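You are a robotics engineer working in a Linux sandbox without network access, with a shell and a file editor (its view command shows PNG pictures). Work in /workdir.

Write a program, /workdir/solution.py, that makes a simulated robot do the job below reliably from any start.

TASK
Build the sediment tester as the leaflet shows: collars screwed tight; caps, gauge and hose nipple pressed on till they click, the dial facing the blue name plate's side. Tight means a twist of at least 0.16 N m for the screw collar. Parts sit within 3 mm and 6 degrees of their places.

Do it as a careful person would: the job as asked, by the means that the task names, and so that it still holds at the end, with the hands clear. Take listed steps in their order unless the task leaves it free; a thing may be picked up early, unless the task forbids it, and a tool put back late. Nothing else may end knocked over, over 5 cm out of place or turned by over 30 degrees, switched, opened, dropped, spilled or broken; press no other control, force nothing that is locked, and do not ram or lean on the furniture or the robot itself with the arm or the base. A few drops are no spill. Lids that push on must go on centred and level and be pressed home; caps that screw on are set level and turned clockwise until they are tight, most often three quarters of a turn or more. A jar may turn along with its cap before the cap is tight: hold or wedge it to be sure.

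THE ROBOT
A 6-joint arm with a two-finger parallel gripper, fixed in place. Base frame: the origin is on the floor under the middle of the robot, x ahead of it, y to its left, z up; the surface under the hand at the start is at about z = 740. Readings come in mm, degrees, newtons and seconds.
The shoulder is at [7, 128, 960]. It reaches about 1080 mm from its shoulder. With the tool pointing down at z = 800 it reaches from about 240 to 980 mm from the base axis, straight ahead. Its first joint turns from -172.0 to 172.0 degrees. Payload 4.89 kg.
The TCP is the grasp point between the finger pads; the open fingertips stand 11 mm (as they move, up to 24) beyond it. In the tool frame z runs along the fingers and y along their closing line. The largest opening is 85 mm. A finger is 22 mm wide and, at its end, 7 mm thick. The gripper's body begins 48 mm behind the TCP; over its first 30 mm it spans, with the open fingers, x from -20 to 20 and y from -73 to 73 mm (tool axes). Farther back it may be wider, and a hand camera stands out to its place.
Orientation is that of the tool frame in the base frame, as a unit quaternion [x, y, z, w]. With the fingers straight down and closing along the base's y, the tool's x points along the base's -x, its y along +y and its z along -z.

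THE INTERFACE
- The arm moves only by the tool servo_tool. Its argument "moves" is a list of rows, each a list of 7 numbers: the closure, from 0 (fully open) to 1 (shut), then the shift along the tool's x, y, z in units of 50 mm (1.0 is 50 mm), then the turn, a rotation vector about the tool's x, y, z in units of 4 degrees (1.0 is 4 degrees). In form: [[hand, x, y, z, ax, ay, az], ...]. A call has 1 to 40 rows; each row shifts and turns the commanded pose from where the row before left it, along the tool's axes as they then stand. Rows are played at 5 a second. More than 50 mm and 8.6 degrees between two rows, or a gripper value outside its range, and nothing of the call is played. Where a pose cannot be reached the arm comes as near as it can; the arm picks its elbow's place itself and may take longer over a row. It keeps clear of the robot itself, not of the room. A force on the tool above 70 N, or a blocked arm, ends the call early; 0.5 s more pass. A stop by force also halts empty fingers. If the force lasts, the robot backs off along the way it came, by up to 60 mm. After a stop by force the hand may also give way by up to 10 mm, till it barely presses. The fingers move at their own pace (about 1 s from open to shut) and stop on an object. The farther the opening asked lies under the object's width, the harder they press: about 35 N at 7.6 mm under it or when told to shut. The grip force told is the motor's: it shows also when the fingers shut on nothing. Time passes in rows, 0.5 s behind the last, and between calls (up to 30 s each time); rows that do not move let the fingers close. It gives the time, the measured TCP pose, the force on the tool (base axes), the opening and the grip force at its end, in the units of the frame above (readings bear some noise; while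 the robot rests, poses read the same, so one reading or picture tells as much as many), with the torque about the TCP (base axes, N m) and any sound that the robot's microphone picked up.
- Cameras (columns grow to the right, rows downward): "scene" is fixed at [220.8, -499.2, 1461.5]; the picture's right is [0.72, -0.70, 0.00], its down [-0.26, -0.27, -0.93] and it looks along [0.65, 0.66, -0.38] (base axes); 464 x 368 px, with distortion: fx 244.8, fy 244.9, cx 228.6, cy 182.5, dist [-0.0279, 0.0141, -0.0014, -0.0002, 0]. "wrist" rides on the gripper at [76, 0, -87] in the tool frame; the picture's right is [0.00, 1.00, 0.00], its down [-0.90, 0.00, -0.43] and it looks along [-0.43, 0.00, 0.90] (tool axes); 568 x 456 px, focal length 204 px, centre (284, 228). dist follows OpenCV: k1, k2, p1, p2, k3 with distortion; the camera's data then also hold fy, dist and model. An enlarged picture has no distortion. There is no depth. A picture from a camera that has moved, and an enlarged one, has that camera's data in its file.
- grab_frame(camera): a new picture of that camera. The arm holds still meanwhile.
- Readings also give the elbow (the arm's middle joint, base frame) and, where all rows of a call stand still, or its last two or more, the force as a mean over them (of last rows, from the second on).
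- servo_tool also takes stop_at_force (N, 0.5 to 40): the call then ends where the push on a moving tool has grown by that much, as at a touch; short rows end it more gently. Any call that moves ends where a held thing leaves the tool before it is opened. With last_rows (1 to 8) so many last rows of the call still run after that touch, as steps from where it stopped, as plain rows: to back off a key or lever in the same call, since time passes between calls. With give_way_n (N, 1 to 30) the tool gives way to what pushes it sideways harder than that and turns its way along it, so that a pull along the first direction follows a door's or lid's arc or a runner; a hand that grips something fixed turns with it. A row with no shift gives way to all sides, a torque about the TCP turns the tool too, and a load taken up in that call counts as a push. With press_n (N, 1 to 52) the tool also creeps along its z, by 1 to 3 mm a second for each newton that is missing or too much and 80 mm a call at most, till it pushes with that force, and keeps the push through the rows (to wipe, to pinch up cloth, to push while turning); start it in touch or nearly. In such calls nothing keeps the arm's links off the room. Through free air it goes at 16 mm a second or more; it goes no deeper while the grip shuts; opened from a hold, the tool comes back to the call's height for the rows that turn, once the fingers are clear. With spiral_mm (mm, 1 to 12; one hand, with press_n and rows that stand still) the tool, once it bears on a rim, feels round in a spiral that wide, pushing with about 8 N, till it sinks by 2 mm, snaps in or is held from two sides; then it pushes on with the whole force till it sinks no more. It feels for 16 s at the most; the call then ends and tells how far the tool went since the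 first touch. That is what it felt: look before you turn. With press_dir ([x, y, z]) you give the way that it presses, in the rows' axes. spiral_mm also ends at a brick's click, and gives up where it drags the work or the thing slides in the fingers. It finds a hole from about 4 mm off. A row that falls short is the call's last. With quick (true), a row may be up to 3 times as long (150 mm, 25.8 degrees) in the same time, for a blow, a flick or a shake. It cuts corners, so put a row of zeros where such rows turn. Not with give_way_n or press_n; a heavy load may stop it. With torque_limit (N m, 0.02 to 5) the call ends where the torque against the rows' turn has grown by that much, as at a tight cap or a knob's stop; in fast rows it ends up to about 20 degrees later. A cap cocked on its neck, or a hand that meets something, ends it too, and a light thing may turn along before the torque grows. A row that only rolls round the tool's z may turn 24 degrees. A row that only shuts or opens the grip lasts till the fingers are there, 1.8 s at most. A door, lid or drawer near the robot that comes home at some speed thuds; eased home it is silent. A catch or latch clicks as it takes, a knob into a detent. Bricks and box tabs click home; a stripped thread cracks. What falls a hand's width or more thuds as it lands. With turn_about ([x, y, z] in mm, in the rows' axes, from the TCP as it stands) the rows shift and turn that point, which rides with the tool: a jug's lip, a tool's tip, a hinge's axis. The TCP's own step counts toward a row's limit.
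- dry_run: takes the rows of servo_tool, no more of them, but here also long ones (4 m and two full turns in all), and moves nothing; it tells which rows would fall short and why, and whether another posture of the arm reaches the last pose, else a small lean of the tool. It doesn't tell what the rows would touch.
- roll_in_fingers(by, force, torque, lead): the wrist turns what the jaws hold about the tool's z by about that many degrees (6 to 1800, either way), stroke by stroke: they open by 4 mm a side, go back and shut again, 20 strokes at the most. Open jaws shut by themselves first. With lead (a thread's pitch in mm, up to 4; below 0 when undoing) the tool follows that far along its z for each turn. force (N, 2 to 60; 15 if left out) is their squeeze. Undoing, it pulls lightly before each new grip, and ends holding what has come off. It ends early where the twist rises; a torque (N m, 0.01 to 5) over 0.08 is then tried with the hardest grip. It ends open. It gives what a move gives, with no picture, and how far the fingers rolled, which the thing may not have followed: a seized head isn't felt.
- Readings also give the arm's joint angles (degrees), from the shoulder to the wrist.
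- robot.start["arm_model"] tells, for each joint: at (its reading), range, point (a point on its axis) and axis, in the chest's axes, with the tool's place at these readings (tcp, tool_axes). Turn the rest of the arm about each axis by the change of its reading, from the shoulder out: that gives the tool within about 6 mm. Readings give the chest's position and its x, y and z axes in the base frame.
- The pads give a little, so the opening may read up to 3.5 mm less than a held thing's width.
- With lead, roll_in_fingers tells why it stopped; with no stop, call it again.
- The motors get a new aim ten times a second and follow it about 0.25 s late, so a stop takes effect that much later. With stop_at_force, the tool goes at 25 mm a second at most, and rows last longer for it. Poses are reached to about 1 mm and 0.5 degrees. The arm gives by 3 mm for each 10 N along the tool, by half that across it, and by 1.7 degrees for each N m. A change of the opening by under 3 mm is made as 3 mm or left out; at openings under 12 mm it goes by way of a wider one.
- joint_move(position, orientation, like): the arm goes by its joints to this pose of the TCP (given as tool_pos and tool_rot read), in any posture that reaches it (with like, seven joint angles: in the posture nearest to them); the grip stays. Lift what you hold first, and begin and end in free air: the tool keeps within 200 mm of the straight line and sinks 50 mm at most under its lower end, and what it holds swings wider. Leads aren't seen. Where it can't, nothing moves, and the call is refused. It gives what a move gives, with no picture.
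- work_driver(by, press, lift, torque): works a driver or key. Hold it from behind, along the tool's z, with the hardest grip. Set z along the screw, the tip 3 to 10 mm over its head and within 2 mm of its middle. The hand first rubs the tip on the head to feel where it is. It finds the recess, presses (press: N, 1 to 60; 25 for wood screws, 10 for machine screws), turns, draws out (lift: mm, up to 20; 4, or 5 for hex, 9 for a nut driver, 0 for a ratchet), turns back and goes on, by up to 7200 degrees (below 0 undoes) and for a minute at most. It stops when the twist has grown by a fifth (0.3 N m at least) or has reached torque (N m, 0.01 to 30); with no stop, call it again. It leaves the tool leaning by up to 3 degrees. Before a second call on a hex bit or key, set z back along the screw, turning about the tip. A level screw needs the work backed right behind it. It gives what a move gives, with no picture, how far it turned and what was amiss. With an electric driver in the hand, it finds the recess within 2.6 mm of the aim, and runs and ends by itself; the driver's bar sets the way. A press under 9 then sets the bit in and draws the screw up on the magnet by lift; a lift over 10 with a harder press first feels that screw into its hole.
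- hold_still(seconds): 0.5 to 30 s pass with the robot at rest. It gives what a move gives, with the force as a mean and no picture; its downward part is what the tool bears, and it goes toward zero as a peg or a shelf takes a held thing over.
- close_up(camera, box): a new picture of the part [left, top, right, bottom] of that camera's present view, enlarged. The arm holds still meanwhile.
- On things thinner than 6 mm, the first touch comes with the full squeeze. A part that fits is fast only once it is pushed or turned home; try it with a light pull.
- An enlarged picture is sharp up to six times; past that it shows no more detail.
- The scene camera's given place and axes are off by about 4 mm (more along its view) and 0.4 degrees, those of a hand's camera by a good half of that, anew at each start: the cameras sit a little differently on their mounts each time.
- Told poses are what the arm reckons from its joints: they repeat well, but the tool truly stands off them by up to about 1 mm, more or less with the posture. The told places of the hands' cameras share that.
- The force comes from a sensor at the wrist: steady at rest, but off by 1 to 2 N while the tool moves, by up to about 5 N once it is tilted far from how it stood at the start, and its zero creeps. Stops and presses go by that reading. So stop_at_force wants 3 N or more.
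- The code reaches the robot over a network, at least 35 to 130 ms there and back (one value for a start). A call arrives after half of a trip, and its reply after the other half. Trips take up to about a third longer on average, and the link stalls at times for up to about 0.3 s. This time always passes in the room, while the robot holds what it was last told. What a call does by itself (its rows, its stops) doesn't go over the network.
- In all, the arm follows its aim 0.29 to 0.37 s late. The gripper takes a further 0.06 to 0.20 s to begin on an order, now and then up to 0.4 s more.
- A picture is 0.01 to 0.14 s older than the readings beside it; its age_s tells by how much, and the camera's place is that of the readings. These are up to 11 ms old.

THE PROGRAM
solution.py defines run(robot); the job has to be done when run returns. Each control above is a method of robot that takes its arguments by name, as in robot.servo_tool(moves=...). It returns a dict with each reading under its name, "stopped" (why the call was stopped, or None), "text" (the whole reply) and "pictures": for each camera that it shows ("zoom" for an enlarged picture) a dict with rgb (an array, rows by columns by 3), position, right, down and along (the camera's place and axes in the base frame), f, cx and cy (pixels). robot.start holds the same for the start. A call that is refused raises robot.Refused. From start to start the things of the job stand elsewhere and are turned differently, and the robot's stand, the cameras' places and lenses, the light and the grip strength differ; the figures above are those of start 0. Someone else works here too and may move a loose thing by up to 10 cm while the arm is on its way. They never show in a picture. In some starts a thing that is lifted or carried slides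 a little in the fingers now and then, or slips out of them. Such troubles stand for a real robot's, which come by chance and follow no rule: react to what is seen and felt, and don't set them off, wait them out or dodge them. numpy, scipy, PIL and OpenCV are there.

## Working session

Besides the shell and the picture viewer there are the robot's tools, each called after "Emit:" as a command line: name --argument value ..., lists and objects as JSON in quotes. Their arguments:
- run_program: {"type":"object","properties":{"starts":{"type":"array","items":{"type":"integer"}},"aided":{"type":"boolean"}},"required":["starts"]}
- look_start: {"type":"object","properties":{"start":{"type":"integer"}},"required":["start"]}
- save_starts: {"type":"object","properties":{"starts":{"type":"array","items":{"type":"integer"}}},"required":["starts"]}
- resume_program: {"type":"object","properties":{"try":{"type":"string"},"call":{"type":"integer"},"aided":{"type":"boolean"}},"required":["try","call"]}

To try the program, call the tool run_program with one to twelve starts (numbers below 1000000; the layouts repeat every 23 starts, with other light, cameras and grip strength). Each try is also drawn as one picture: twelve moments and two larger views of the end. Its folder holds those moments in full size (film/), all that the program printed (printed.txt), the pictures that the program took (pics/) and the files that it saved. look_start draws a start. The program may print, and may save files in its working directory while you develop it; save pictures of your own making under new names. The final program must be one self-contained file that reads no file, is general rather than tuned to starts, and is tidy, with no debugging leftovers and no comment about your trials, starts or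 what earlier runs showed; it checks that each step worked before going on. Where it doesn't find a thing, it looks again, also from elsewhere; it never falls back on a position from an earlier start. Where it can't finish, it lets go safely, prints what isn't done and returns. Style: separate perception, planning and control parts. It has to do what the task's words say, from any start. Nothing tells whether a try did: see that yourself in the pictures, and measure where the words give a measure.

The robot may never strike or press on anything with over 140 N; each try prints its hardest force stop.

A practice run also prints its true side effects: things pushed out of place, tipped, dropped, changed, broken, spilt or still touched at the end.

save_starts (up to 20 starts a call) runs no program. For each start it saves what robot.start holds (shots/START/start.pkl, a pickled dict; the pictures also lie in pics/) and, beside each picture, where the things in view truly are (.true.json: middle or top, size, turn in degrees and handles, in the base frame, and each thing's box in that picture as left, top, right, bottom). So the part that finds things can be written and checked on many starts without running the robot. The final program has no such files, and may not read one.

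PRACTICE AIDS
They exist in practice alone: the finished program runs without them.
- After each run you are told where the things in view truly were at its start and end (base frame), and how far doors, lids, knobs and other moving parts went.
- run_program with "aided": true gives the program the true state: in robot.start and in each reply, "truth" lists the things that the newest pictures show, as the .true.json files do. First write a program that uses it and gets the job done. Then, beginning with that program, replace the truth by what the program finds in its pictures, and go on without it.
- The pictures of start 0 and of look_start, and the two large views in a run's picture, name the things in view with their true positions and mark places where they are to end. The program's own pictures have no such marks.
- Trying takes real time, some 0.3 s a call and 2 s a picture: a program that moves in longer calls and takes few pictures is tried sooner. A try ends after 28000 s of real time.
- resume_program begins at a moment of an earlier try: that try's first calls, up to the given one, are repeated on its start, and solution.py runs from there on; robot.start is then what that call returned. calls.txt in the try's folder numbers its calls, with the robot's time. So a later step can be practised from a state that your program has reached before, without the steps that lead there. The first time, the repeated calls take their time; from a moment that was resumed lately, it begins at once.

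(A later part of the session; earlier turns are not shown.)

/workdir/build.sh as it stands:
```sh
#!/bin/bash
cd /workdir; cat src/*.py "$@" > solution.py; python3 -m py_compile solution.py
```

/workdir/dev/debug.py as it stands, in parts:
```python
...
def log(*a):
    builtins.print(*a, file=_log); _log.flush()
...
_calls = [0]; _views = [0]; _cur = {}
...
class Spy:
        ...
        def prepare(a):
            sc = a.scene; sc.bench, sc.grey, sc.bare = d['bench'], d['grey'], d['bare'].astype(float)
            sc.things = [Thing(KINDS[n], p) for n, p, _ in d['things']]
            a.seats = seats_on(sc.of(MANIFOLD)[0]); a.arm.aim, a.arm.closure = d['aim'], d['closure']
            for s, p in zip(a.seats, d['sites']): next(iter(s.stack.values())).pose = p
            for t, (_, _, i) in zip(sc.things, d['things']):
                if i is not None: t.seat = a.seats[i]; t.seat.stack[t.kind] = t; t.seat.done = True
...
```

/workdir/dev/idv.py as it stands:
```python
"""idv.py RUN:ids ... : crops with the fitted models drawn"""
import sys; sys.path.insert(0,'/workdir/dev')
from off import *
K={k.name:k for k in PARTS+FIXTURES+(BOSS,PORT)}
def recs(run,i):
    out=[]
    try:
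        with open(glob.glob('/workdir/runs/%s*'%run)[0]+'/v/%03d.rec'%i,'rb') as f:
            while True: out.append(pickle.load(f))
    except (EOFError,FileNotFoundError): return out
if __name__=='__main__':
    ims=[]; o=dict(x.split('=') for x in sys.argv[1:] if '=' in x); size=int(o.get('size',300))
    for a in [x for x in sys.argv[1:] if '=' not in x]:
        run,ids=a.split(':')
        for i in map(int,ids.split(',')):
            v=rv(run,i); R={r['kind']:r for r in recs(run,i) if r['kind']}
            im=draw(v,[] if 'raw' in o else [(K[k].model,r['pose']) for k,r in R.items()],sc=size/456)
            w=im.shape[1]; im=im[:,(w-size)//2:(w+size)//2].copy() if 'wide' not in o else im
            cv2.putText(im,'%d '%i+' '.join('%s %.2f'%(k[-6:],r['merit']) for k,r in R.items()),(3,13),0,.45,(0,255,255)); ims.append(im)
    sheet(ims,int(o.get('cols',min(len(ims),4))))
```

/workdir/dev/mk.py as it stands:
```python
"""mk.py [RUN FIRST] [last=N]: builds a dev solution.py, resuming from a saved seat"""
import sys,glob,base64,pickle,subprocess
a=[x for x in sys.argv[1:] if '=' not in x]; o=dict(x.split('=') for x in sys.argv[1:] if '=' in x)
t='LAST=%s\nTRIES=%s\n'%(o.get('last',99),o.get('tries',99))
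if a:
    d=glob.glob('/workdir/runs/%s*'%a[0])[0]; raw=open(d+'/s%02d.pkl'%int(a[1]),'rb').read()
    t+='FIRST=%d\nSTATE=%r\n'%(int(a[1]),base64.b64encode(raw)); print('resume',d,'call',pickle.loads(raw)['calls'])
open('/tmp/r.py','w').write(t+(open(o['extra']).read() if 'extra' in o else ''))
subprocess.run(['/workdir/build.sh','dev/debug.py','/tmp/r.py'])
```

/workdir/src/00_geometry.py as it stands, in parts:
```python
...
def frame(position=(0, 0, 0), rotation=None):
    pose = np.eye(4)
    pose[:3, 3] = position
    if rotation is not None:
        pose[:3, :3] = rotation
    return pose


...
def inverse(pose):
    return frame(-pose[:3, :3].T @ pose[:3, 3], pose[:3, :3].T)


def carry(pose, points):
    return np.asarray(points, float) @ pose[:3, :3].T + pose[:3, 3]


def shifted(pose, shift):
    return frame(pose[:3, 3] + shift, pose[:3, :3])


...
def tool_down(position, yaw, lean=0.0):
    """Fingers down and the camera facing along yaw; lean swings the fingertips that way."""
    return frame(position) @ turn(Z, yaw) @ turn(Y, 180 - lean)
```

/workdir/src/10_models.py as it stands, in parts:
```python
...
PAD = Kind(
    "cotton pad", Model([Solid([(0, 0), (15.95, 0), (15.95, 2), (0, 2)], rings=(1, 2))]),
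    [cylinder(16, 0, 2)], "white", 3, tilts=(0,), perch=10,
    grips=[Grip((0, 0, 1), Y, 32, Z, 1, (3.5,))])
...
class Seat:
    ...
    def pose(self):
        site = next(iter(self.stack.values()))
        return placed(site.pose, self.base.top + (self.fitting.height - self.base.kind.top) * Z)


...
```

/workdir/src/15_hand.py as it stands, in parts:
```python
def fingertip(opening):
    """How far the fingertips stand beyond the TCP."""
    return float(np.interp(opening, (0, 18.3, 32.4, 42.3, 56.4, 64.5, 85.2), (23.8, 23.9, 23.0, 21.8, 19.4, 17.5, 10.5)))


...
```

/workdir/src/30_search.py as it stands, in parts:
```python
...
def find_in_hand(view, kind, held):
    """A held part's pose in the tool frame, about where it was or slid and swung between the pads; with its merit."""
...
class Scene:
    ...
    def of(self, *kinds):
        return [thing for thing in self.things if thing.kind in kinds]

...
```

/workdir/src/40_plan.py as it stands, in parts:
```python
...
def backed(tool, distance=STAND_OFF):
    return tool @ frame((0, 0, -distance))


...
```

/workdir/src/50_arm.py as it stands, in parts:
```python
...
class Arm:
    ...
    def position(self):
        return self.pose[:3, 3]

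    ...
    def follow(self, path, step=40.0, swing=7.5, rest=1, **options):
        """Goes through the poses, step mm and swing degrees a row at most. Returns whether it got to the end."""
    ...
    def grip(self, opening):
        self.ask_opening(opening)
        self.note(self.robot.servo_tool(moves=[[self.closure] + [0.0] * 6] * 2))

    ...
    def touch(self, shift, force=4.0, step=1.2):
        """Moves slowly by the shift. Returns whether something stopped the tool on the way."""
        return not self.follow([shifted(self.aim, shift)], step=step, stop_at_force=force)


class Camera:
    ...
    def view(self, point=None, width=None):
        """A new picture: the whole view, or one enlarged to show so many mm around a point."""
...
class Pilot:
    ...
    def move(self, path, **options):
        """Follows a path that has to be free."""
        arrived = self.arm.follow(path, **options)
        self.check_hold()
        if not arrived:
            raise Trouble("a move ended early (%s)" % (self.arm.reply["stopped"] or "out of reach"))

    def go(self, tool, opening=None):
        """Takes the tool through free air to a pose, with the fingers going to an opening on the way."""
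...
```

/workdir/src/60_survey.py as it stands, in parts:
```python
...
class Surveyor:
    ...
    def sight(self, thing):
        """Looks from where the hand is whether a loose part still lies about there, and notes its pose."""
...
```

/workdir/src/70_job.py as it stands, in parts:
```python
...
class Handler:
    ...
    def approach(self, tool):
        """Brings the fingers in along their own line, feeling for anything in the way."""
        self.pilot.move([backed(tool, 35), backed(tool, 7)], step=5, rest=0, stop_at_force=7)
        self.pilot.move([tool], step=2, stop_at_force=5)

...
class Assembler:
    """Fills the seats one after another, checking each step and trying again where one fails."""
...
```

```bash
cd /workdir && cat > dev/lg.sh <<'EOF'
#!/bin/bash
# lg.sh RUN [from call] [to call] [all]: the log, without routine moves unless "all"
f=$(ls -d /workdir/runs/$1* | head -1)/log.txt
awk -v a=${2:-0} -v b=${3:-99999} -v all=$4 '/^   #/{n=substr($1,2)+0} n>=a&&n<=b{ if (all!="" || $0 !~ /^   / || $0 ~ /stopped|heard|reach/) print }' $f | grep -v '^   view' | sed 's/the force on the tool changed by as much as was asked.*/FORCE/; s/  */ /g; s/\[ /[/g; s/ \]/]/g' | cut -c1-${W:-150}
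EOF
chmod +x dev/lg.sh; dev/lg.sh 025 0 147 all; dev/lg.sh 025 148 220;  dev/lg.sh 025 221 240 all
```

```text
 #134 t286 [779.5 293.3 896.5] F [-0.3 -0.1 0.] Tw -0.01 w 52.4 0.0 5.07 times; it has an f, cx and cy of its own
SEAT 2 pad support try 1 call 134 07:11:37 cpu 0
PLAN 0.6s pad support [513.5 659. 752.] tilt 0 dir -0 seat [0. -0. 25.] [-0. 0. -1.] | lean 0 roll 1 open 52 c 0.7 | lean 0 roll 4 open 52 c 1.7
 #135 t292 [513.8 659.3 828.3] F [0.2 0.3 0.] Tw -0.00 w 52.0 0.0
SIGHT v76 pad support [513.3 658.2 752.1] tilt 0 dir -0 d [-0.22 -0.82 0.1] rot 0.1 m 1.09
 #137 t294 [513.2 658.1 785.2] F [0.1 0.3 0.5] Tw -0.01 w 52.0 0.1
 #138 t296 [513.6 658. 778.5] F [0.1 0. 0.3] Tw -0.02 w 52.0 0.2
 #139 t298 [513.6 658. 778.6] F [0.1 0.2 0.5] Tw -0.01 w 37.2 29.8
 #140 t299 [513.5 657.8 803.] F [0.3 0. -0.5] Tw 0.00 w 24.4 0.1 stopped in row 4: the held thing left the tool
PRINT pad support: it is not in the fingers
 #141 t300 [513.6 657.9 803.2] F [0.2 0.1 -0.6] Tw 0.00 w 24.1 0.1
 #142 t302 [513. 657.9 853.] F [0.5 0.5 -0.9] Tw -0.00 w 24.1 0.1
SEAT 2 pad support try 2 call 142 07:11:54 cpu 1
 #143 t304 [525. 667.6 992.4] F [0.3 -0.1 -0.2] Tw 0.01 w 24.1 0.0
IDENT v78 pad support [630.1 727.5 751.6] tilt 45 dir 48 merit 0.26 2.2s
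IDENT v79 pad support [519.2 653.4 751.7] tilt 44 dir -44 merit 0.94 2.4s
PLAN 1.0s pad support [519.2 653.4 751.7] tilt 44 dir -44 seat [1. -0. 26.] [-0.3 0. -1.] | lean 29 roll 78 open 52 c 1.8 | lean 15 roll 4 open 52 c 3
 #147 t315 [546.8 625.9 819.3] F [1. -1.9 0.8] Tw -0.03 w 52.0 0.0
SIGHT v80 pad support [518.9 653.2 751.9] tilt 44 dir -44 d [-0.21 -0.13 0.23] rot 0.3 m 0.91
STAND v81 station [663.71 170.61 819.44] d [-0.54 0.03 -0.25] axis [0.1 0.] yaw -135.3 m 0.67
HAND v82 pad support [1.51 0.3 26.39] d [0.12 0.26 -0.02] rot [0. 1.3 -0.] m 0.88
STAND v82 station [663.7 170.61 819.55] d [-0.01 0. 0.11] axis [0.2 0.1] yaw -135.3 m 0.56
 #162 t341 [657.8 170.5 845.5] F [-0.5 0.8 -0.7] Tw -0.03 w 36.8 30.0 stopped in row 17: FORCE
LOWER True [-0.01 0.14 0.25] F [-0.5 0.8 -0.7]
STAND v83 pad support [663.64 170.47 819.71] d [-0.03 -0.32 -0.02] axis [-0.2 0.1] yaw 89.8 m 0.81
SEAT 3 cotton pad try 1 call 165 07:12:58 cpu 8
PLAN 1.4s cotton pad [421.2 410.7 770.9] tilt 0 dir 0 seat [0. -0. 21.] [-0. 0. -1.] | lean 0 roll 4 open 46 c 0.8 | lean 0 roll 9 open 46 c 3.7
SIGHT v84 cotton pad [420.9 410.3 771.] tilt 0 dir -0 d [-0.26 -0.43 0.12] rot 0.0 m 0.78
STAND v85 pad support [729.6 232.87 819.46] d [2.01 -0.21 -0.13] axis [-0.4 0.1] yaw 104.9 m 0.28
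HAND v86 cotton pad [-1.07 0.26 22.21] d [-1.13 0.44 2.03] rot [-0. -1.2 0.] m 0.63
STAND v86 pad support [730.83 232.82 820.02] d [1.23 -0.05 0.56] axis [-0.2 -0.] yaw 104.9 m 0.17
PRINT cotton pad: cannot make out the pad support
 #179 t377 [420.2 409.7 790.7] F [0.3 0.2 0.8] Tw -0.01 w 32.0 17.4 stopped in row 24: FORCE
SEAT 3 cotton pad try 2 call 181 07:13:44 cpu 10
PLAN 1.4s cotton pad [420.5 410.2 769.5] tilt 0 dir -0 seat [0. -0. 21.] [-0. 0. -1.] | lean 0 roll 5 open 46 c 0.8 | lean 0 roll 9 open 46 c 3.7
SIGHT v87 cotton pad [420.2 409.6 769.9] tilt 0 dir -0 d [-0.3 -0.55 0.38] rot 0.1 m 0.69
STAND v88 pad support [727.54 233.01 819.72] d [-2.06 0.14 0.26] axis [-0.4 0.] yaw 104.9 m 0.41
HAND v89 cotton pad [-0.04 0.3 21.02] d [-0.42 0.38 0.27] rot [-0.1 -1. -0.] m 0.64
STAND v89 pad support [727.53 233. 819.75] d [-0.01 -0.01 0.03] axis [-0.3 0.2] yaw 104.9 m 0.37
 #200 t409 [727.5 232.6 853.7] F [0.1 0.9 0.4] Tw -0.02 w 31.6 17.0 stopped in row 10: FORCE
LOWER True [0.03 -0.06 -0.74] F [0.1 0.9 0.4]
STAND v90 cotton pad [726.95 232.39 828.02] d [-0.52 -0.65 -0.63] axis [0. 0.8] yaw -135.3 m 0.76
SEAT 4 cotton pad try 1 call 203 07:14:31 cpu 12
PLAN 1.3s cotton pad [373.6 459.1 770.9] tilt 0 dir 0 seat [0. -0. 21.] [-0. 0. -1.] | lean 0 roll -3 open 46 c 0.8 | lean 0 roll 28 open 46 c 3.6
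SIGHT v91 cotton pad [373.3 458.5 771.] tilt 0 dir -0 d [-0.26 -0.62 0.12] rot 0.0 m 0.77
STAND v92 pad support [791.81 297.02 820.16] d [0.02 -0.02 0.22] axis [-0.3 -0.] yaw 104.4 m 0.44
HAND v93 cotton pad [-1.16 0.28 20.55] d [-0.87 -0.3 0.08] rot [0.4 -0.8 0.] m 0.63
STAND v93 pad support [791.8 297. 819.99] d [-0.01 -0.02 -0.17] axis [-0.3 0.2] yaw 104.4 m 0.41
 #217 t441 [791.1 297.1 853.7] F [-0.3 0.2 1.] Tw -0.01 w 31.6 17.3 stopped in row 10: FORCE
LOWER True [-0.26 -0.14 -0.81] F [-0.3 0.2 1.]
STAND v94 cotton pad [791.35 296.93 828.78] d [-0.4 -0.1 -0.11] axis [-0.1 -0.2] yaw -135.3 m 0.74
SEAT 5 cotton pad try 1 call 220 07:15:16 cpu 14
PLAN 1.2s cotton pad [325.9 507.5 770.9] tilt 0 dir 0 seat [0. -0. 21.] [-0. 0. -1.] | lean 0 roll 4 open 46 c 0.8 | lean 0 roll 4 open 46 c 3.5
 #221 t452 [326.8 507.5 839.2] F [0.1 0.6 0.] Tw -0.02 w 46.4 0.1
SIGHT v95 cotton pad [325.6 506.9 771.] tilt 0 dir 0 d [-0.33 -0.69 0.06] rot 0.0 m 0.78
 #223 t455 [325.1 507.6 797.7] F [-0.3 0.2 0.4] Tw -0.01 w 46.4 0.0
 #224 t457 [325. 507.5 791.3] F [-0.3 0.1 0.4] Tw -0.01 w 46.4 0.1
 #225 t458 [325. 507.5 791.5] F [-0.3 -0. 0.6] Tw -0.01 w 32.0 16.5
 #226 t460 [325.1 507.5 816.] F [-0.5 0.5 -0.2] Tw -0.01 w 32.0 17.4
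 #227 t466 [739.2 170.3 894.9] F [-0.5 0.5 0.] Tw -0.01 w 28.9 0.0 heard: thud stopped in row 26: the held thing left the tool
PRINT cotton pad: it is not in the fingers
 #228 t467 [739.2 170.4 894.8] F [-0.1 0.6 0.] Tw -0.02 w 28.9 0.1
 #229 t469 [738.9 170.3 944.6] F [-0.6 0.4 -0.2] Tw -0.00 w 28.9 0.1
SEAT 5 cotton pad try 2 call 229 07:15:46 cpu 16
 #230 t470 [755.1 169.4 992.1] F [-0.4 0.1 -0.3] Tw 0.00 w 28.9 0.0
IDENT v97 cotton pad [792.1 193.3 740.7] tilt 0 dir -0 merit 0.81 2.7s
PLAN 1.7s NONE
PRINT cotton pad: none lies where it can be taken
 #233 t477 [755.2 169.4 992.1] F [-0.3 0. -0.7] Tw 0.00 w 28.9 0.1
 #234 t478 [754.9 169.4 1042.1] F [0. 0.1 -0.5] Tw 0.00 w 28.9 0.2
SEAT 5 cotton pad try 3 call 234 07:16:00 cpu 21
PLAN 1.7s NONE
PRINT cotton pad: none lies where it can be taken
 #235 t482 [754.9 169.4 1042.] F [0.2 0.1 -0.5] Tw -0.01 w 28.9 0.1
 #236 t483 [755. 169.5 1092.3] F [-0.3 0.4 -0.7] Tw -0.01 w 28.9 0.0
SEAT 5 cotton pad try 4 call 236 07:16:05 cpu 22
PLAN 1.6s NONE
PRINT cotton pad: none lies where it can be taken
 #237 t486 [755. 169.5 1092.3] F [-0.4 0.2 -0.7] Tw 0.00 w 28.9 0.1
 #238 t488 [754.9 169.5 1142.3] F [-0.1 0.4 -0.6] Tw 0.01 w 28.9 0.0
SEAT 5 cotton pad try 5 call 238 07:16:10 cpu 24
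PRINT 'stop for development'
PRINT views 97 real 272 cpu 24
```

```bash
cd /workdir && python3 dev/idv.py 025:85,86,88,90 size=380 cols=4 && cp /tmp/m.png /tmp/m1.png && python3 dev/idv.py 025:85,86,88,90 size=380 cols=4 raw=1 && python3 -c "
import cv2,numpy as np
cv2.imwrite('/tmp/m.png',np.vstack([cv2.imread('/tmp/m1.png'),cv2.imread('/tmp/m.png')]))"; grep -h -B8 -A3 "PAD\|pad" runs/01[12]_start0/log.txt | head -5; grep -h "GRIP\|HAND\|PUT" runs/01[123]_start0/log.txt | cut -c1-150
```

```text
   #0 t0 [ 537.5  343.2 1081.8] F [0. 0. 0.] Tz 0.0 w 85.2 0.1
TARGET pad
   #1 t3 [391.1 399.7 960.3] F [ 0.1 -0.5  0.2] Tz -0.02 w 85.2 0.1
   #2 t7 [453.  356.3 834.8] F [ 0.9 -0.  -0.1] Tz 0.0 w 85.2 0.0
   view 1
GRIP 38.1
HAND [-0.04  0.39 25.27] -> [-0.3   0.19 25.78] [ 0. -0. -1.] 0.932258064516129
HAND [-0.3   0.19 25.78] -> [ 0.4   0.15 25.59] [ 0. -0. -1.] 0.8753993610223643
PUT True [ 0.18 -0.41  0.14]
GRIP 30.0
HAND [ 0.18 -0.07 23.68] -> [ 0.66  0.15 23.41] [ 0.01 -0.   -1.  ] 0.07482993197278912
HAND [ 0.66  0.15 23.41] -> [ 0.72  0.16 23.2 ] [ 0.03 -0.   -1.  ] 0.09655172413793103
PUT True [0.45 0.07 1.34]
GRIP 32.7
HAND [-0.26 -0.13 68.75] -> [-0.57  0.33 69.34] [-0. -0. -1.] 0.9642857142857143
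HAND [-0.57  0.33 69.34] -> [-0.87  0.43 68.96] [ 0. -0. -1.] 0.918918918918919
PUT True [-0.47 -0.    0.05]
GRIP 55.5
HAND [ 0.04  0.15 42.86] -> [-0.24  0.25 42.38] [ 0.  0. -1.] 0.8687943262411347
HAND [-0.24  0.25 42.38] -> [ 0.68  0.28 42.65] [-0.  0. -1.] 0.8333333333333334
PUT False [ 0.01 -0.17 -6.19]
```

View /tmp/m.png

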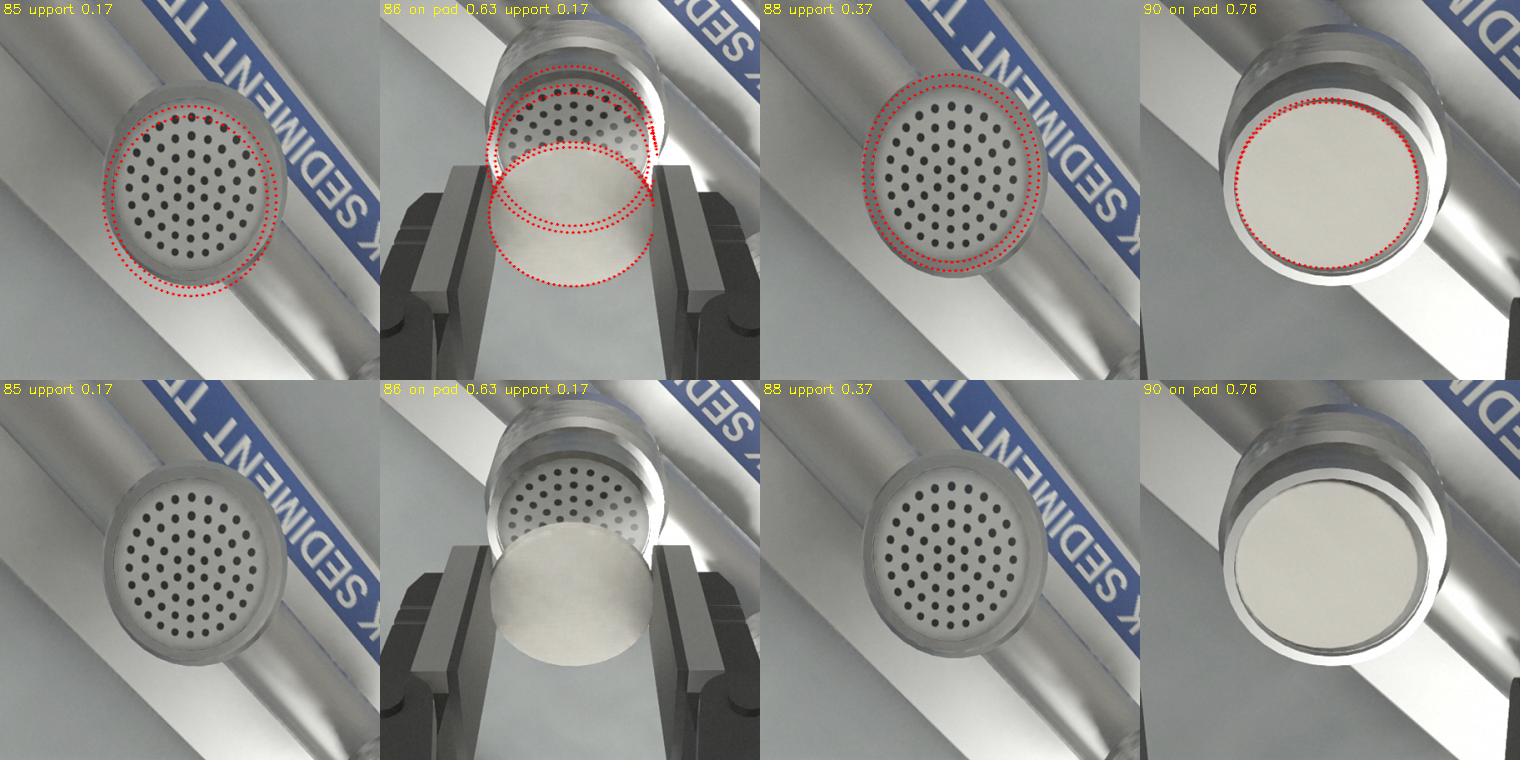

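```bash
cd /workdir
cat > /tmp/e.py <<'EOF'
def build(a):
    a.prepare(); arm=a.arm; pilot=a.pilot; arm.aim=arm.pose.copy(); _calls[0]=232; _views[0]=100
    pad=[t for t in a.scene.of(PAD) if not t.seat][0]; pad.pose=frame((792.1,193.3,a.scene.bench))
    for force,ask,op in ((0,29,36),(4,29,36),(10,29,36),(4,24,40),(20,29,35)):
        tool=tool_down(pad.pose[:3,3]+fingertip(op)*Z,135)
        pilot.go(backed(tool),op); a.surveyor.sight(pad)
        tool=tool_down(pad.pose[:3,3]+fingertip(op)*Z,135)
        a.handler.approach(backed(tool,3)); arm.touch(-6*Z,3,step=.6); log('TOUCH',arm.position[2]-a.scene.bench)
        if force: arm.follow([shifted(arm.aim,-.3*force*Z)],step=2)
        arm.grip(ask); log('GRIP',force,ask,arm.opening,arm.squeeze,arm.force); a.camera.view(pad.middle,60)
        held=inverse(arm.pose)@pad.pose
        arm.follow([shifted(arm.aim,(8+.3*force)*Z)],step=2); v=a.camera.view(carry(arm.pose,held[:3,3]),60); log('LIFT',arm.holds)
        if arm.holds:
            find_in_hand(v,PAD,held); arm.touch(-12*Z,3)
        arm.grip(40); arm.follow([backed(arm.aim)])
Assembler.build=build
EOF
python3 dev/mk.py 025 5 extra=/tmp/e.py; sed -n '228,234p' runs/025_start1/calls.txt | cut -c1-120
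```

```text
resume /workdir/runs/025_start1 call 220
228 467.1 s hold_still
229 468.8 s servo_tool
230 470.3 s servo_tool
231 470.4 s close_up
232 470.6 s close_up
233 476.6 s hold_still
234 478.4 s servo_tool
```

Emit:
resume_program --try "025_start1" --call 232

```text
start 1: the program ran to its end; ended at 476 s after 2 calls; force stops 0; side effects: none; picture: runs/026_start1/film.png
truly, at the start (base frame, mm): tester manifold middle [728.0, 233.0, 780.0], turned -135.0 degrees; pad support middle [514.0, 658.0, 752.0], turned 3.0 degrees; cotton pad middle [327.0, 507.0, 771.0], turned -46.0 degrees; filter funnel middle [924.0, 146.0, 797.0], turned -45.0 degrees; pad support middle [539.0, 569.0, 752.0], turned 41.0 degrees; cotton pad middle [374.0, 459.0, 771.0], turned -46.0 degrees; filter funnel middle [984.0, 86.0, 797.0], turned -45.0 degrees; pad support middle [572.0, 467.0, 752.0], turned -117.0 degrees; cotton pad middle [422.0, 410.0, 771.0], turned -46.0 degrees; filter funnel middle [1044.0, 26.0, 797.0], turned -45.0 degrees; screw collar middle [873.0, 95.0, 774.0], turned -45.0 degrees; dust cap middle [378.0, 558.0, 766.0], turned -46.0 degrees; screw collar middle [933.0, 35.0, 774.0], turned -45.0 degrees; dust cap middle [426.0, 509.0, 766.0], turned -46.0 degrees; screw collar middle [993.0, -25.0, 774.0], turned -45.0 degrees; dust cap middle [473.0, 461.0, 766.0], turned -46.0 degrees
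truly, at the end (base frame, mm): tester manifold middle [728.0, 233.0, 780.0], turned -135.0 degrees; pad support middle [524.0, 590.0, 752.0], turned 5.0 degrees; cotton pad middle [754.0, 171.0, 741.0], turned -84.0 degrees; filter funnel middle [924.0, 146.0, 797.0], turned -45.0 degrees; pad support middle [793.0, 297.0, 818.0], turned 29.0 degrees; cotton pad middle [791.0, 297.0, 831.0], turned -106.0 degrees; pad support middle [728.0, 233.0, 818.0], turned -61.0 degrees; cotton pad middle [727.0, 233.0, 830.0], turned -81.0 degrees; screw collar middle [873.0, 95.0, 774.0], turned -45.0 degrees; dust cap middle [378.0, 558.0, 766.0], turned -46.0 degrees; screw collar middle [933.0, 35.0, 774.0], turned -45.0 degrees; dust cap middle [426.0, 509.0, 766.0], turned -46.0 degrees; screw collar middle [993.0, -25.0, 774.0], turned -45.0 degrees; dust cap middle [473.0, 461.0, 766.0], turned -46.0 degrees; vacuum gauge middle [773.0, 6.0, 749.0], turned -168.0 degrees; funnel board middle [933.0, 35.0, 750.0], turned -45.0 degrees
#234 Not done: it is no longer where it was.
#234 views 101 real 6 cpu 1
```

```bash
cd /workdir && sed -i 's/frame((792.1,193.3,/frame((754,171,/' /tmp/e.py && python3 dev/mk.py 025 5 extra=/tmp/e.py
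```

```text
resume /workdir/runs/025_start1 call 220
```

Emit:
resume_program --try "025_start1" --call 232

```text
start 1: the program ran to its end; ended at 552 s after 59 calls; force stops 0; side effects: none; picture: runs/027_start1/film.png
truly, at the start (base frame, mm): tester manifold middle [728.0, 233.0, 780.0], turned -135.0 degrees; pad support middle [514.0, 658.0, 752.0], turned 3.0 degrees; cotton pad middle [327.0, 507.0, 771.0], turned -46.0 degrees; filter funnel middle [924.0, 146.0, 797.0], turned -45.0 degrees; pad support middle [539.0, 569.0, 752.0], turned 41.0 degrees; cotton pad middle [374.0, 459.0, 771.0], turned -46.0 degrees; filter funnel middle [984.0, 86.0, 797.0], turned -45.0 degrees; pad support middle [572.0, 467.0, 752.0], turned -117.0 degrees; cotton pad middle [422.0, 410.0, 771.0], turned -46.0 degrees; filter funnel middle [1044.0, 26.0, 797.0], turned -45.0 degrees; screw collar middle [873.0, 95.0, 774.0], turned -45.0 degrees; dust cap middle [378.0, 558.0, 766.0], turned -46.0 degrees; screw collar middle [933.0, 35.0, 774.0], turned -45.0 degrees; dust cap middle [426.0, 509.0, 766.0], turned -46.0 degrees; screw collar middle [993.0, -25.0, 774.0], turned -45.0 degrees; dust cap middle [473.0, 461.0, 766.0], turned -46.0 degrees
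truly, at the end (base frame, mm): tester manifold middle [728.0, 233.0, 780.0], turned -135.0 degrees; pad support middle [524.0, 590.0, 752.0], turned 5.0 degrees; cotton pad middle [750.0, 168.0, 741.0], turned -87.0 degrees; filter funnel middle [924.0, 146.0, 797.0], turned -45.0 degrees; pad support middle [793.0, 297.0, 818.0], turned 29.0 degrees; cotton pad middle [791.0, 297.0, 831.0], turned -106.0 degrees; filter funnel middle [984.0, 86.0, 797.0], turned -45.0 degrees; pad support middle [728.0, 233.0, 818.0], turned -61.0 degrees; cotton pad middle [727.0, 233.0, 830.0], turned -81.0 degrees; screw collar middle [873.0, 95.0, 774.0], turned -45.0 degrees; dust cap middle [378.0, 558.0, 766.0], turned -46.0 degrees; dust cap middle [426.0, 509.0, 766.0], turned -46.0 degrees; dust cap middle [473.0, 461.0, 766.0], turned -46.0 degrees; vacuum gauge middle [773.0, 6.0, 749.0], turned -168.0 degrees; funnel board middle [933.0, 35.0, 750.0], turned -45.0 degrees; leaflet middle [937.0, 452.0, 873.0], turned -46.0 degrees
#291 views 115 real 88 cpu 1
```

```bash
cd /workdir && dev/lg.sh 027 0 999 all | sed -n '2,22p'; dev/lg.sh 027 | grep -v SIGHT | tail -n +5; python3 dev/idv.py 027:101,102,103,105,106,114,115 size=230 cols=7 raw=1
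```

```text
 #233 t476 [754.9 172.3 812.3] F [0. -0. 0.3] Tw -0.03 w 36.4 0.1 heard: thud
SIGHT v101 cotton pad [751.9 170.6 740.6] tilt 0 dir 0 d [-2.11 -0.43 -0.09] rot 0.0 m 0.75
 #235 t479 [751.8 170.3 772.] F [-0.2 0.2 0.1] Tw -0.02 w 36.4 0.1
 #236 t480 [751.7 170.4 765.3] F [0.4 0.7 0.1] Tw -0.02 w 36.4 0.1
 #237 t483 [752. 170.4 762.7] F [0.3 0.3 1.] Tw -0.01 w 36.4 0.2 stopped in row 9: FORCE
TOUCH 23.018979916871785
 #238 t484 [752.2 170.1 765.2] F [-0.2 0.6 4.1] Tw -0.01 w 28.9 0.1 stopped in row 2: the held thing left the tool
GRIP 0 29 28.9 0.1 [-0.24 0.59 4.11]
 #240 t486 [751.7 169.9 772.8] F [-0.2 -0.3 -0.6] Tw -0.01 w 28.9 0.0
LIFT False
 #242 t488 [751.7 169.8 772.7] F [-0.2 -0.1 -0.6] Tw -0.01 w 39.6 0.0
 #243 t489 [752.4 170.4 822.7] F [-0.4 0.3 -0.9] Tw -0.00 w 39.6 0.1
 #244 t490 [752.3 170.3 814.4] F [-0.3 0.2 0.2] Tw -0.02 w 35.6 0.0
SIGHT v104 cotton pad [749.2 168.6 740.6] tilt 0 dir -0 d [-2.65 -1.98 -0.03] rot 0.0 m 0.76
 #246 t493 [748.9 168.5 771.6] F [0.1 -0.1 0.3] Tw -0.02 w 35.6 0.0
 #247 t495 [749.1 168.6 764.6] F [-0.1 0.2 0.5] Tw -0.01 w 35.6 0.0
 #248 t497 [749.1 168.7 762.7] F [0.3 0.2 0.9] Tw -0.02 w 35.6 0.0 stopped in row 8: FORCE
TOUCH 23.018979916871785
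 #249 t498 [749.1 168.7 762.7] F [0. 0.5 2.9] Tw -0.01 w 36.0 0.2
 #250 t500 [749.2 168.4 764.7] F [-1.1 -0.3 5.7] Tw -0.02 w 29.6 0.0 stopped in row 2: the held thing left the tool
GRIP 4 29 29.6 0.0 [-1.09 -0.32 5.73]
GRIP 0 29 28.9 0.1 [-0.24 0.59 4.11]
LIFT False
 #248 t497 [749.1 168.7 762.7] F [0.3 0.2 0.9] Tw -0.02 w 35.6 0.0 stopped in row 8: FORCE
TOUCH 23.018979916871785
 #250 t500 [749.2 168.4 764.7] F [-1.1 -0.3 5.7] Tw -0.02 w 29.6 0.0 stopped in row 2: the held thing left the tool
GRIP 4 29 29.6 0.0 [-1.09 -0.32 5.73]
LIFT False
 #260 t513 [750.8 170.4 762.6] F [0. 0.1 1.2] Tw -0.02 w 36.4 0.2 stopped in row 8: FORCE
TOUCH 22.918979916871763
GRIP 10 29 26.4 2.1 [-2.04 0.17 9.8]
 #264 t518 [751.5 170.3 770.] F [-0.3 0.3 -0.5] Tw -0.00 w 28.9 0.1 stopped in row 6: the held thing left the tool
LIFT False
 #272 t529 [750.6 170.6 762.4] F [0. 0.4 0.6] Tw -0.02 w 40.0 0.2 stopped in row 9: FORCE
TOUCH 22.718979916871717
GRIP 4 24 24.4 1.8 [-1.12 0.46 7.22]
LIFT False
 #284 t544 [752. 170.5 762.9] F [-0.2 0.3 0.9] Tw -0.02 w 34.8 0.1 stopped in row 8: FORCE
TOUCH 23.218979916871717
GRIP 20 29 30.8 15.8 [-2.94 -0.53 13.34]
 #288 t550 [751. 170.8 770.6] F [-0.3 0.4 -0.2] Tw -0.02 w 29.2 0.5 stopped in row 8: the held thing left the tool
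LIFT False
PRINT views 115 real 88 cpu 1
```

View /tmp/m.png

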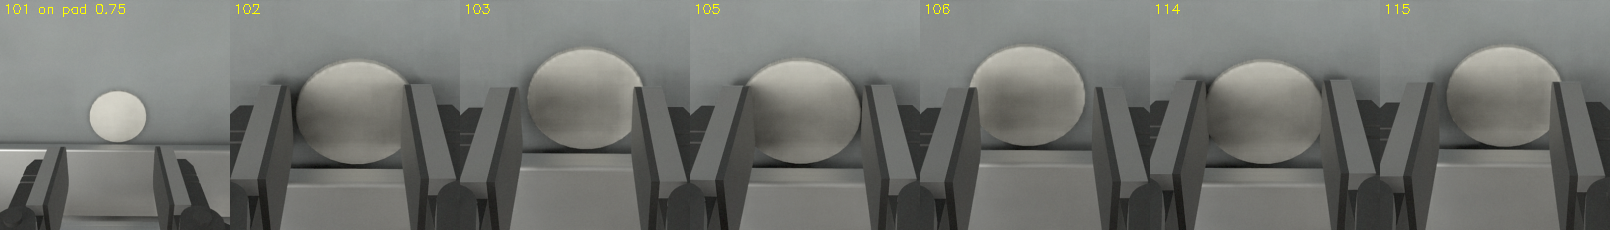

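```bash
cd /workdir && cat > /tmp/e.py <<'EOF'
def build(a):
    a.prepare(); arm=a.arm; pilot=a.pilot; arm.aim=arm.pose.copy(); _calls[0]=232; _views[0]=100
    pad=[t for t in a.scene.of(PAD) if not t.seat][0]; pad.pose=frame((752,170.5,a.scene.bench))
    for force,ask,op in ((2,32.2,36),(2,31.8,36),(2,31.4,36),(2,31,36),(2,30.5,36),(10,31.8,36),(10,31.4,36),(10,31,36),(10,30.5,36),(25,31.4,36),(25,30.5,36)):
        tool=tool_down(pad.pose[:3,3]+fingertip(op)*Z,135)
        pilot.go(backed(tool,25),op); a.surveyor.sight(pad)
        tool=tool_down(pad.pose[:3,3]+fingertip(op)*Z,135)
        pilot.move([backed(tool,3)],step=8); arm.touch(-6*Z,3,step=.6)
        arm.follow([shifted(arm.aim,-.3*force*Z)],step=2); z=arm.position[2]
        arm.grip(ask); out=['GRIP %s %s dz %.1f w %.1f %.1f F %.1f |'%(force,ask,arm.position[2]-z,arm.opening,arm.squeeze,arm.force[2])]
        held=inverse(arm.pose)@pad.pose
        for d in (.3*force,1,1,6):
            arm.follow([shifted(arm.aim,d*Z)],step=2); out.append('z %.1f w %.1f %.1f F %.1f |'%(arm.position[2]-z,arm.opening,arm.squeeze,arm.force[2]))
        log(*out)
        v=a.camera.view(carry(arm.pose,held[:3,3]),60)
        find_in_hand(v,PAD,held)
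        if arm.squeeze>1: arm.touch(-12*Z,3)
        arm.grip(40); arm.follow([backed(arm.aim,15)])
Assembler.build=build
EOF
python3 dev/mk.py 025 5 extra=/tmp/e.py
```

```text
resume /workdir/runs/025_start1 call 220
```

Emit:
resume_program --try "025_start1" --call 232

```text
start 1: the program ran to its end; ended at 672 s after 152 calls; force stops 0; side effects: none; picture: runs/028_start1/film.png
truly, at the start (base frame, mm): tester manifold middle [728.0, 233.0, 780.0], turned -135.0 degrees; pad support middle [514.0, 658.0, 752.0], turned 3.0 degrees; cotton pad middle [327.0, 507.0, 771.0], turned -46.0 degrees; filter funnel middle [924.0, 146.0, 797.0], turned -45.0 degrees; pad support middle [539.0, 569.0, 752.0], turned 41.0 degrees; cotton pad middle [374.0, 459.0, 771.0], turned -46.0 degrees; filter funnel middle [984.0, 86.0, 797.0], turned -45.0 degrees; pad support middle [572.0, 467.0, 752.0], turned -117.0 degrees; cotton pad middle [422.0, 410.0, 771.0], turned -46.0 degrees; filter funnel middle [1044.0, 26.0, 797.0], turned -45.0 degrees; screw collar middle [873.0, 95.0, 774.0], turned -45.0 degrees; dust cap middle [378.0, 558.0, 766.0], turned -46.0 degrees; screw collar middle [933.0, 35.0, 774.0], turned -45.0 degrees; dust cap middle [426.0, 509.0, 766.0], turned -46.0 degrees; screw collar middle [993.0, -25.0, 774.0], turned -45.0 degrees; dust cap middle [473.0, 461.0, 766.0], turned -46.0 degrees
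truly, at the end (base frame, mm): tester manifold middle [728.0, 233.0, 780.0], turned -135.0 degrees; pad support middle [524.0, 590.0, 752.0], turned 5.0 degrees; cotton pad middle [751.0, 168.0, 741.0], turned -88.0 degrees; filter funnel middle [924.0, 146.0, 797.0], turned -45.0 degrees; pad support middle [793.0, 297.0, 818.0], turned 29.0 degrees; cotton pad middle [791.0, 297.0, 831.0], turned -106.0 degrees; filter funnel middle [984.0, 86.0, 797.0], turned -45.0 degrees; pad support middle [728.0, 233.0, 818.0], turned -61.0 degrees; cotton pad middle [727.0, 233.0, 830.0], turned -81.0 degrees; filter funnel middle [1044.0, 26.0, 797.0], turned -45.0 degrees; screw collar middle [873.0, 95.0, 774.0], turned -45.0 degrees; dust cap middle [378.0, 558.0, 766.0], turned -46.0 degrees; dust cap middle [426.0, 509.0, 766.0], turned -46.0 degrees; dust cap middle [473.0, 461.0, 766.0], turned -46.0 degrees; vacuum gauge middle [773.0, 6.0, 749.0], turned -168.0 degrees; funnel board middle [933.0, 35.0, 750.0], turned -45.0 degrees
#384 views 122 real 229 cpu 4
```

```bash
cd /workdir && grep "GRIP\|HAND\|PRINT" runs/028*/log.txt | sed 's/rot.*m/m/; s/  */ /g' | cut -c1-170
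```

```text
GRIP 2 32.2 dz 0.4 w 32.8 1.0 F 3.2 | z 0.4 w 32.8 0.2 F 0.4 | z 0.5 w 32.8 0.1 F 0.2 | z 1.9 w 32.8 0.0 F -0.5 | z 8.1 w 32.8 0.1 F -0.9 |
HAND v102 cotton pad [ 0.08 0.26 31.08] d [0.36 0.26 7.83] m 0.71
GRIP 2 31.8 dz 0.5 w 31.6 1.6 F 3.1 | z 0.5 w 31.6 1.7 F 2.9 | z 0.5 w 31.6 2.0 F 0.2 | z 1.7 w 31.6 2.0 F 0.0 | z 7.9 w 31.6 1.2 F -0.8 |
HAND v104 cotton pad [-0.27 0.23 23.77] d [0.2 0.11 0.3 ] m 0.76
GRIP 2 31.4 dz 0.5 w 31.6 3.6 F 3.5 | z 0.5 w 31.6 3.3 F 3.2 | z 0.5 w 31.6 2.6 F 0.5 | z 1.9 w 31.6 2.4 F 0.1 | z 7.7 w 31.6 2.9 F -0.5 |
HAND v106 cotton pad [ 0.66 0.14 23.56] d [-0.01 0.09 0.22] m 0.75
GRIP 2 31 dz 0.5 w 31.6 1.9 F 3.3 | z 0.5 w 31.6 1.8 F 2.6 | z 0.5 w 31.6 1.9 F 0.2 | z 1.4 w 31.6 1.8 F -0.5 | z 7.8 w 31.6 2.4 F -0.7 |
HAND v108 cotton pad [ 0.25 0.21 23.95] d [0.07 0.02 0.42] m 0.74
GRIP 2 30.5 dz 0.5 w 31.6 5.2 F 3.1 | z 0.5 w 31.6 5.1 F 2.8 | z 0.2 w 31.6 5.3 F 0.3 | z 1.7 w 31.6 5.4 F -0.2 | z 7.6 w 31.6 5.6 F -0.3 |
HAND v110 cotton pad [ 0.07 0.25 23.87] d [0.05 0.39 0.33] m 0.74
GRIP 10 31.8 dz 0.6 w 31.6 8.0 F 6.8 | z 3.6 w 31.6 6.6 F -0.5 | z 4.5 w 31.6 7.1 F -0.3 | z 5.5 w 31.6 6.9 F -0.3 | z 11.6 w 31.6 7.1 F 0.0 |
HAND v112 cotton pad [-0.27 0.16 23.83] d [ 0.35 -0.23 0.3 ] m 0.68
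GRIP 10 31.4 dz 0.5 w 31.6 2.8 F 7.8 | z 0.5 w 31.6 2.8 F 3.0 | z 0.6 w 31.6 2.3 F 0.5 | z 1.6 w 31.6 2.0 F 0.1 | z 8.3 w 31.6 2.0 F -0.2 |
HAND v114 cotton pad [ 0.17 0.24 23.74] d [ 0.22 -0.24 0.29] m 0.75
GRIP 10 31 dz 0.5 w 31.6 0.1 F 7.9 | z 3.1 w 31.6 0.1 F 0.3 | z 4.3 w 31.6 0.0 F 0.0 | z 5.2 w 31.6 0.1 F -0.4 | z 10.8 w 31.6 0.1 F -0.3 |
HAND v116 cotton pad [ 0.08 0.15 34.11] d [ 0.49 0.44 10.63] m 0.72
GRIP 10 30.5 dz 0.5 w 31.6 4.7 F 8.0 | z 0.5 w 31.6 4.5 F 3.2 | z 0.6 w 31.6 3.9 F 0.7 | z 1.6 w 31.6 3.6 F 0.4 | z 7.7 w 31.6 4.3 F -0.6 |
HAND v118 cotton pad [-0.07 0.14 23.8 ] d [0.34 0.21 0.29] m 0.76
GRIP 25 31.4 dz 0.6 w 31.6 1.9 F 16.1 | z 0.7 w 31.6 1.5 F 2.2 | z 0.7 w 31.6 1.2 F -0.1 | z 1.7 w 31.6 1.3 F 0.0 | z 7.5 w 31.6 1.6 F -0.4 |
HAND v120 cotton pad [-0.2 0.19 23.83] d [-0.02 0.17 0.34] m 0.76
GRIP 25 30.5 dz 0.7 w 31.6 14.0 F 15.9 | z 0.7 w 31.6 3.0 F 0.9 | z 1.6 w 31.6 2.3 F -0.3 | z 2.9 w 31.6 2.3 F -0.3 | z 8.8 w 31.6 1.9 F -0.3 |
HAND v122 cotton pad [ 0.21 0.13 23.76] d [ 0.24 -0.63 0.16] m 0.74
PRINT views 122 real 229 cpu 4
```

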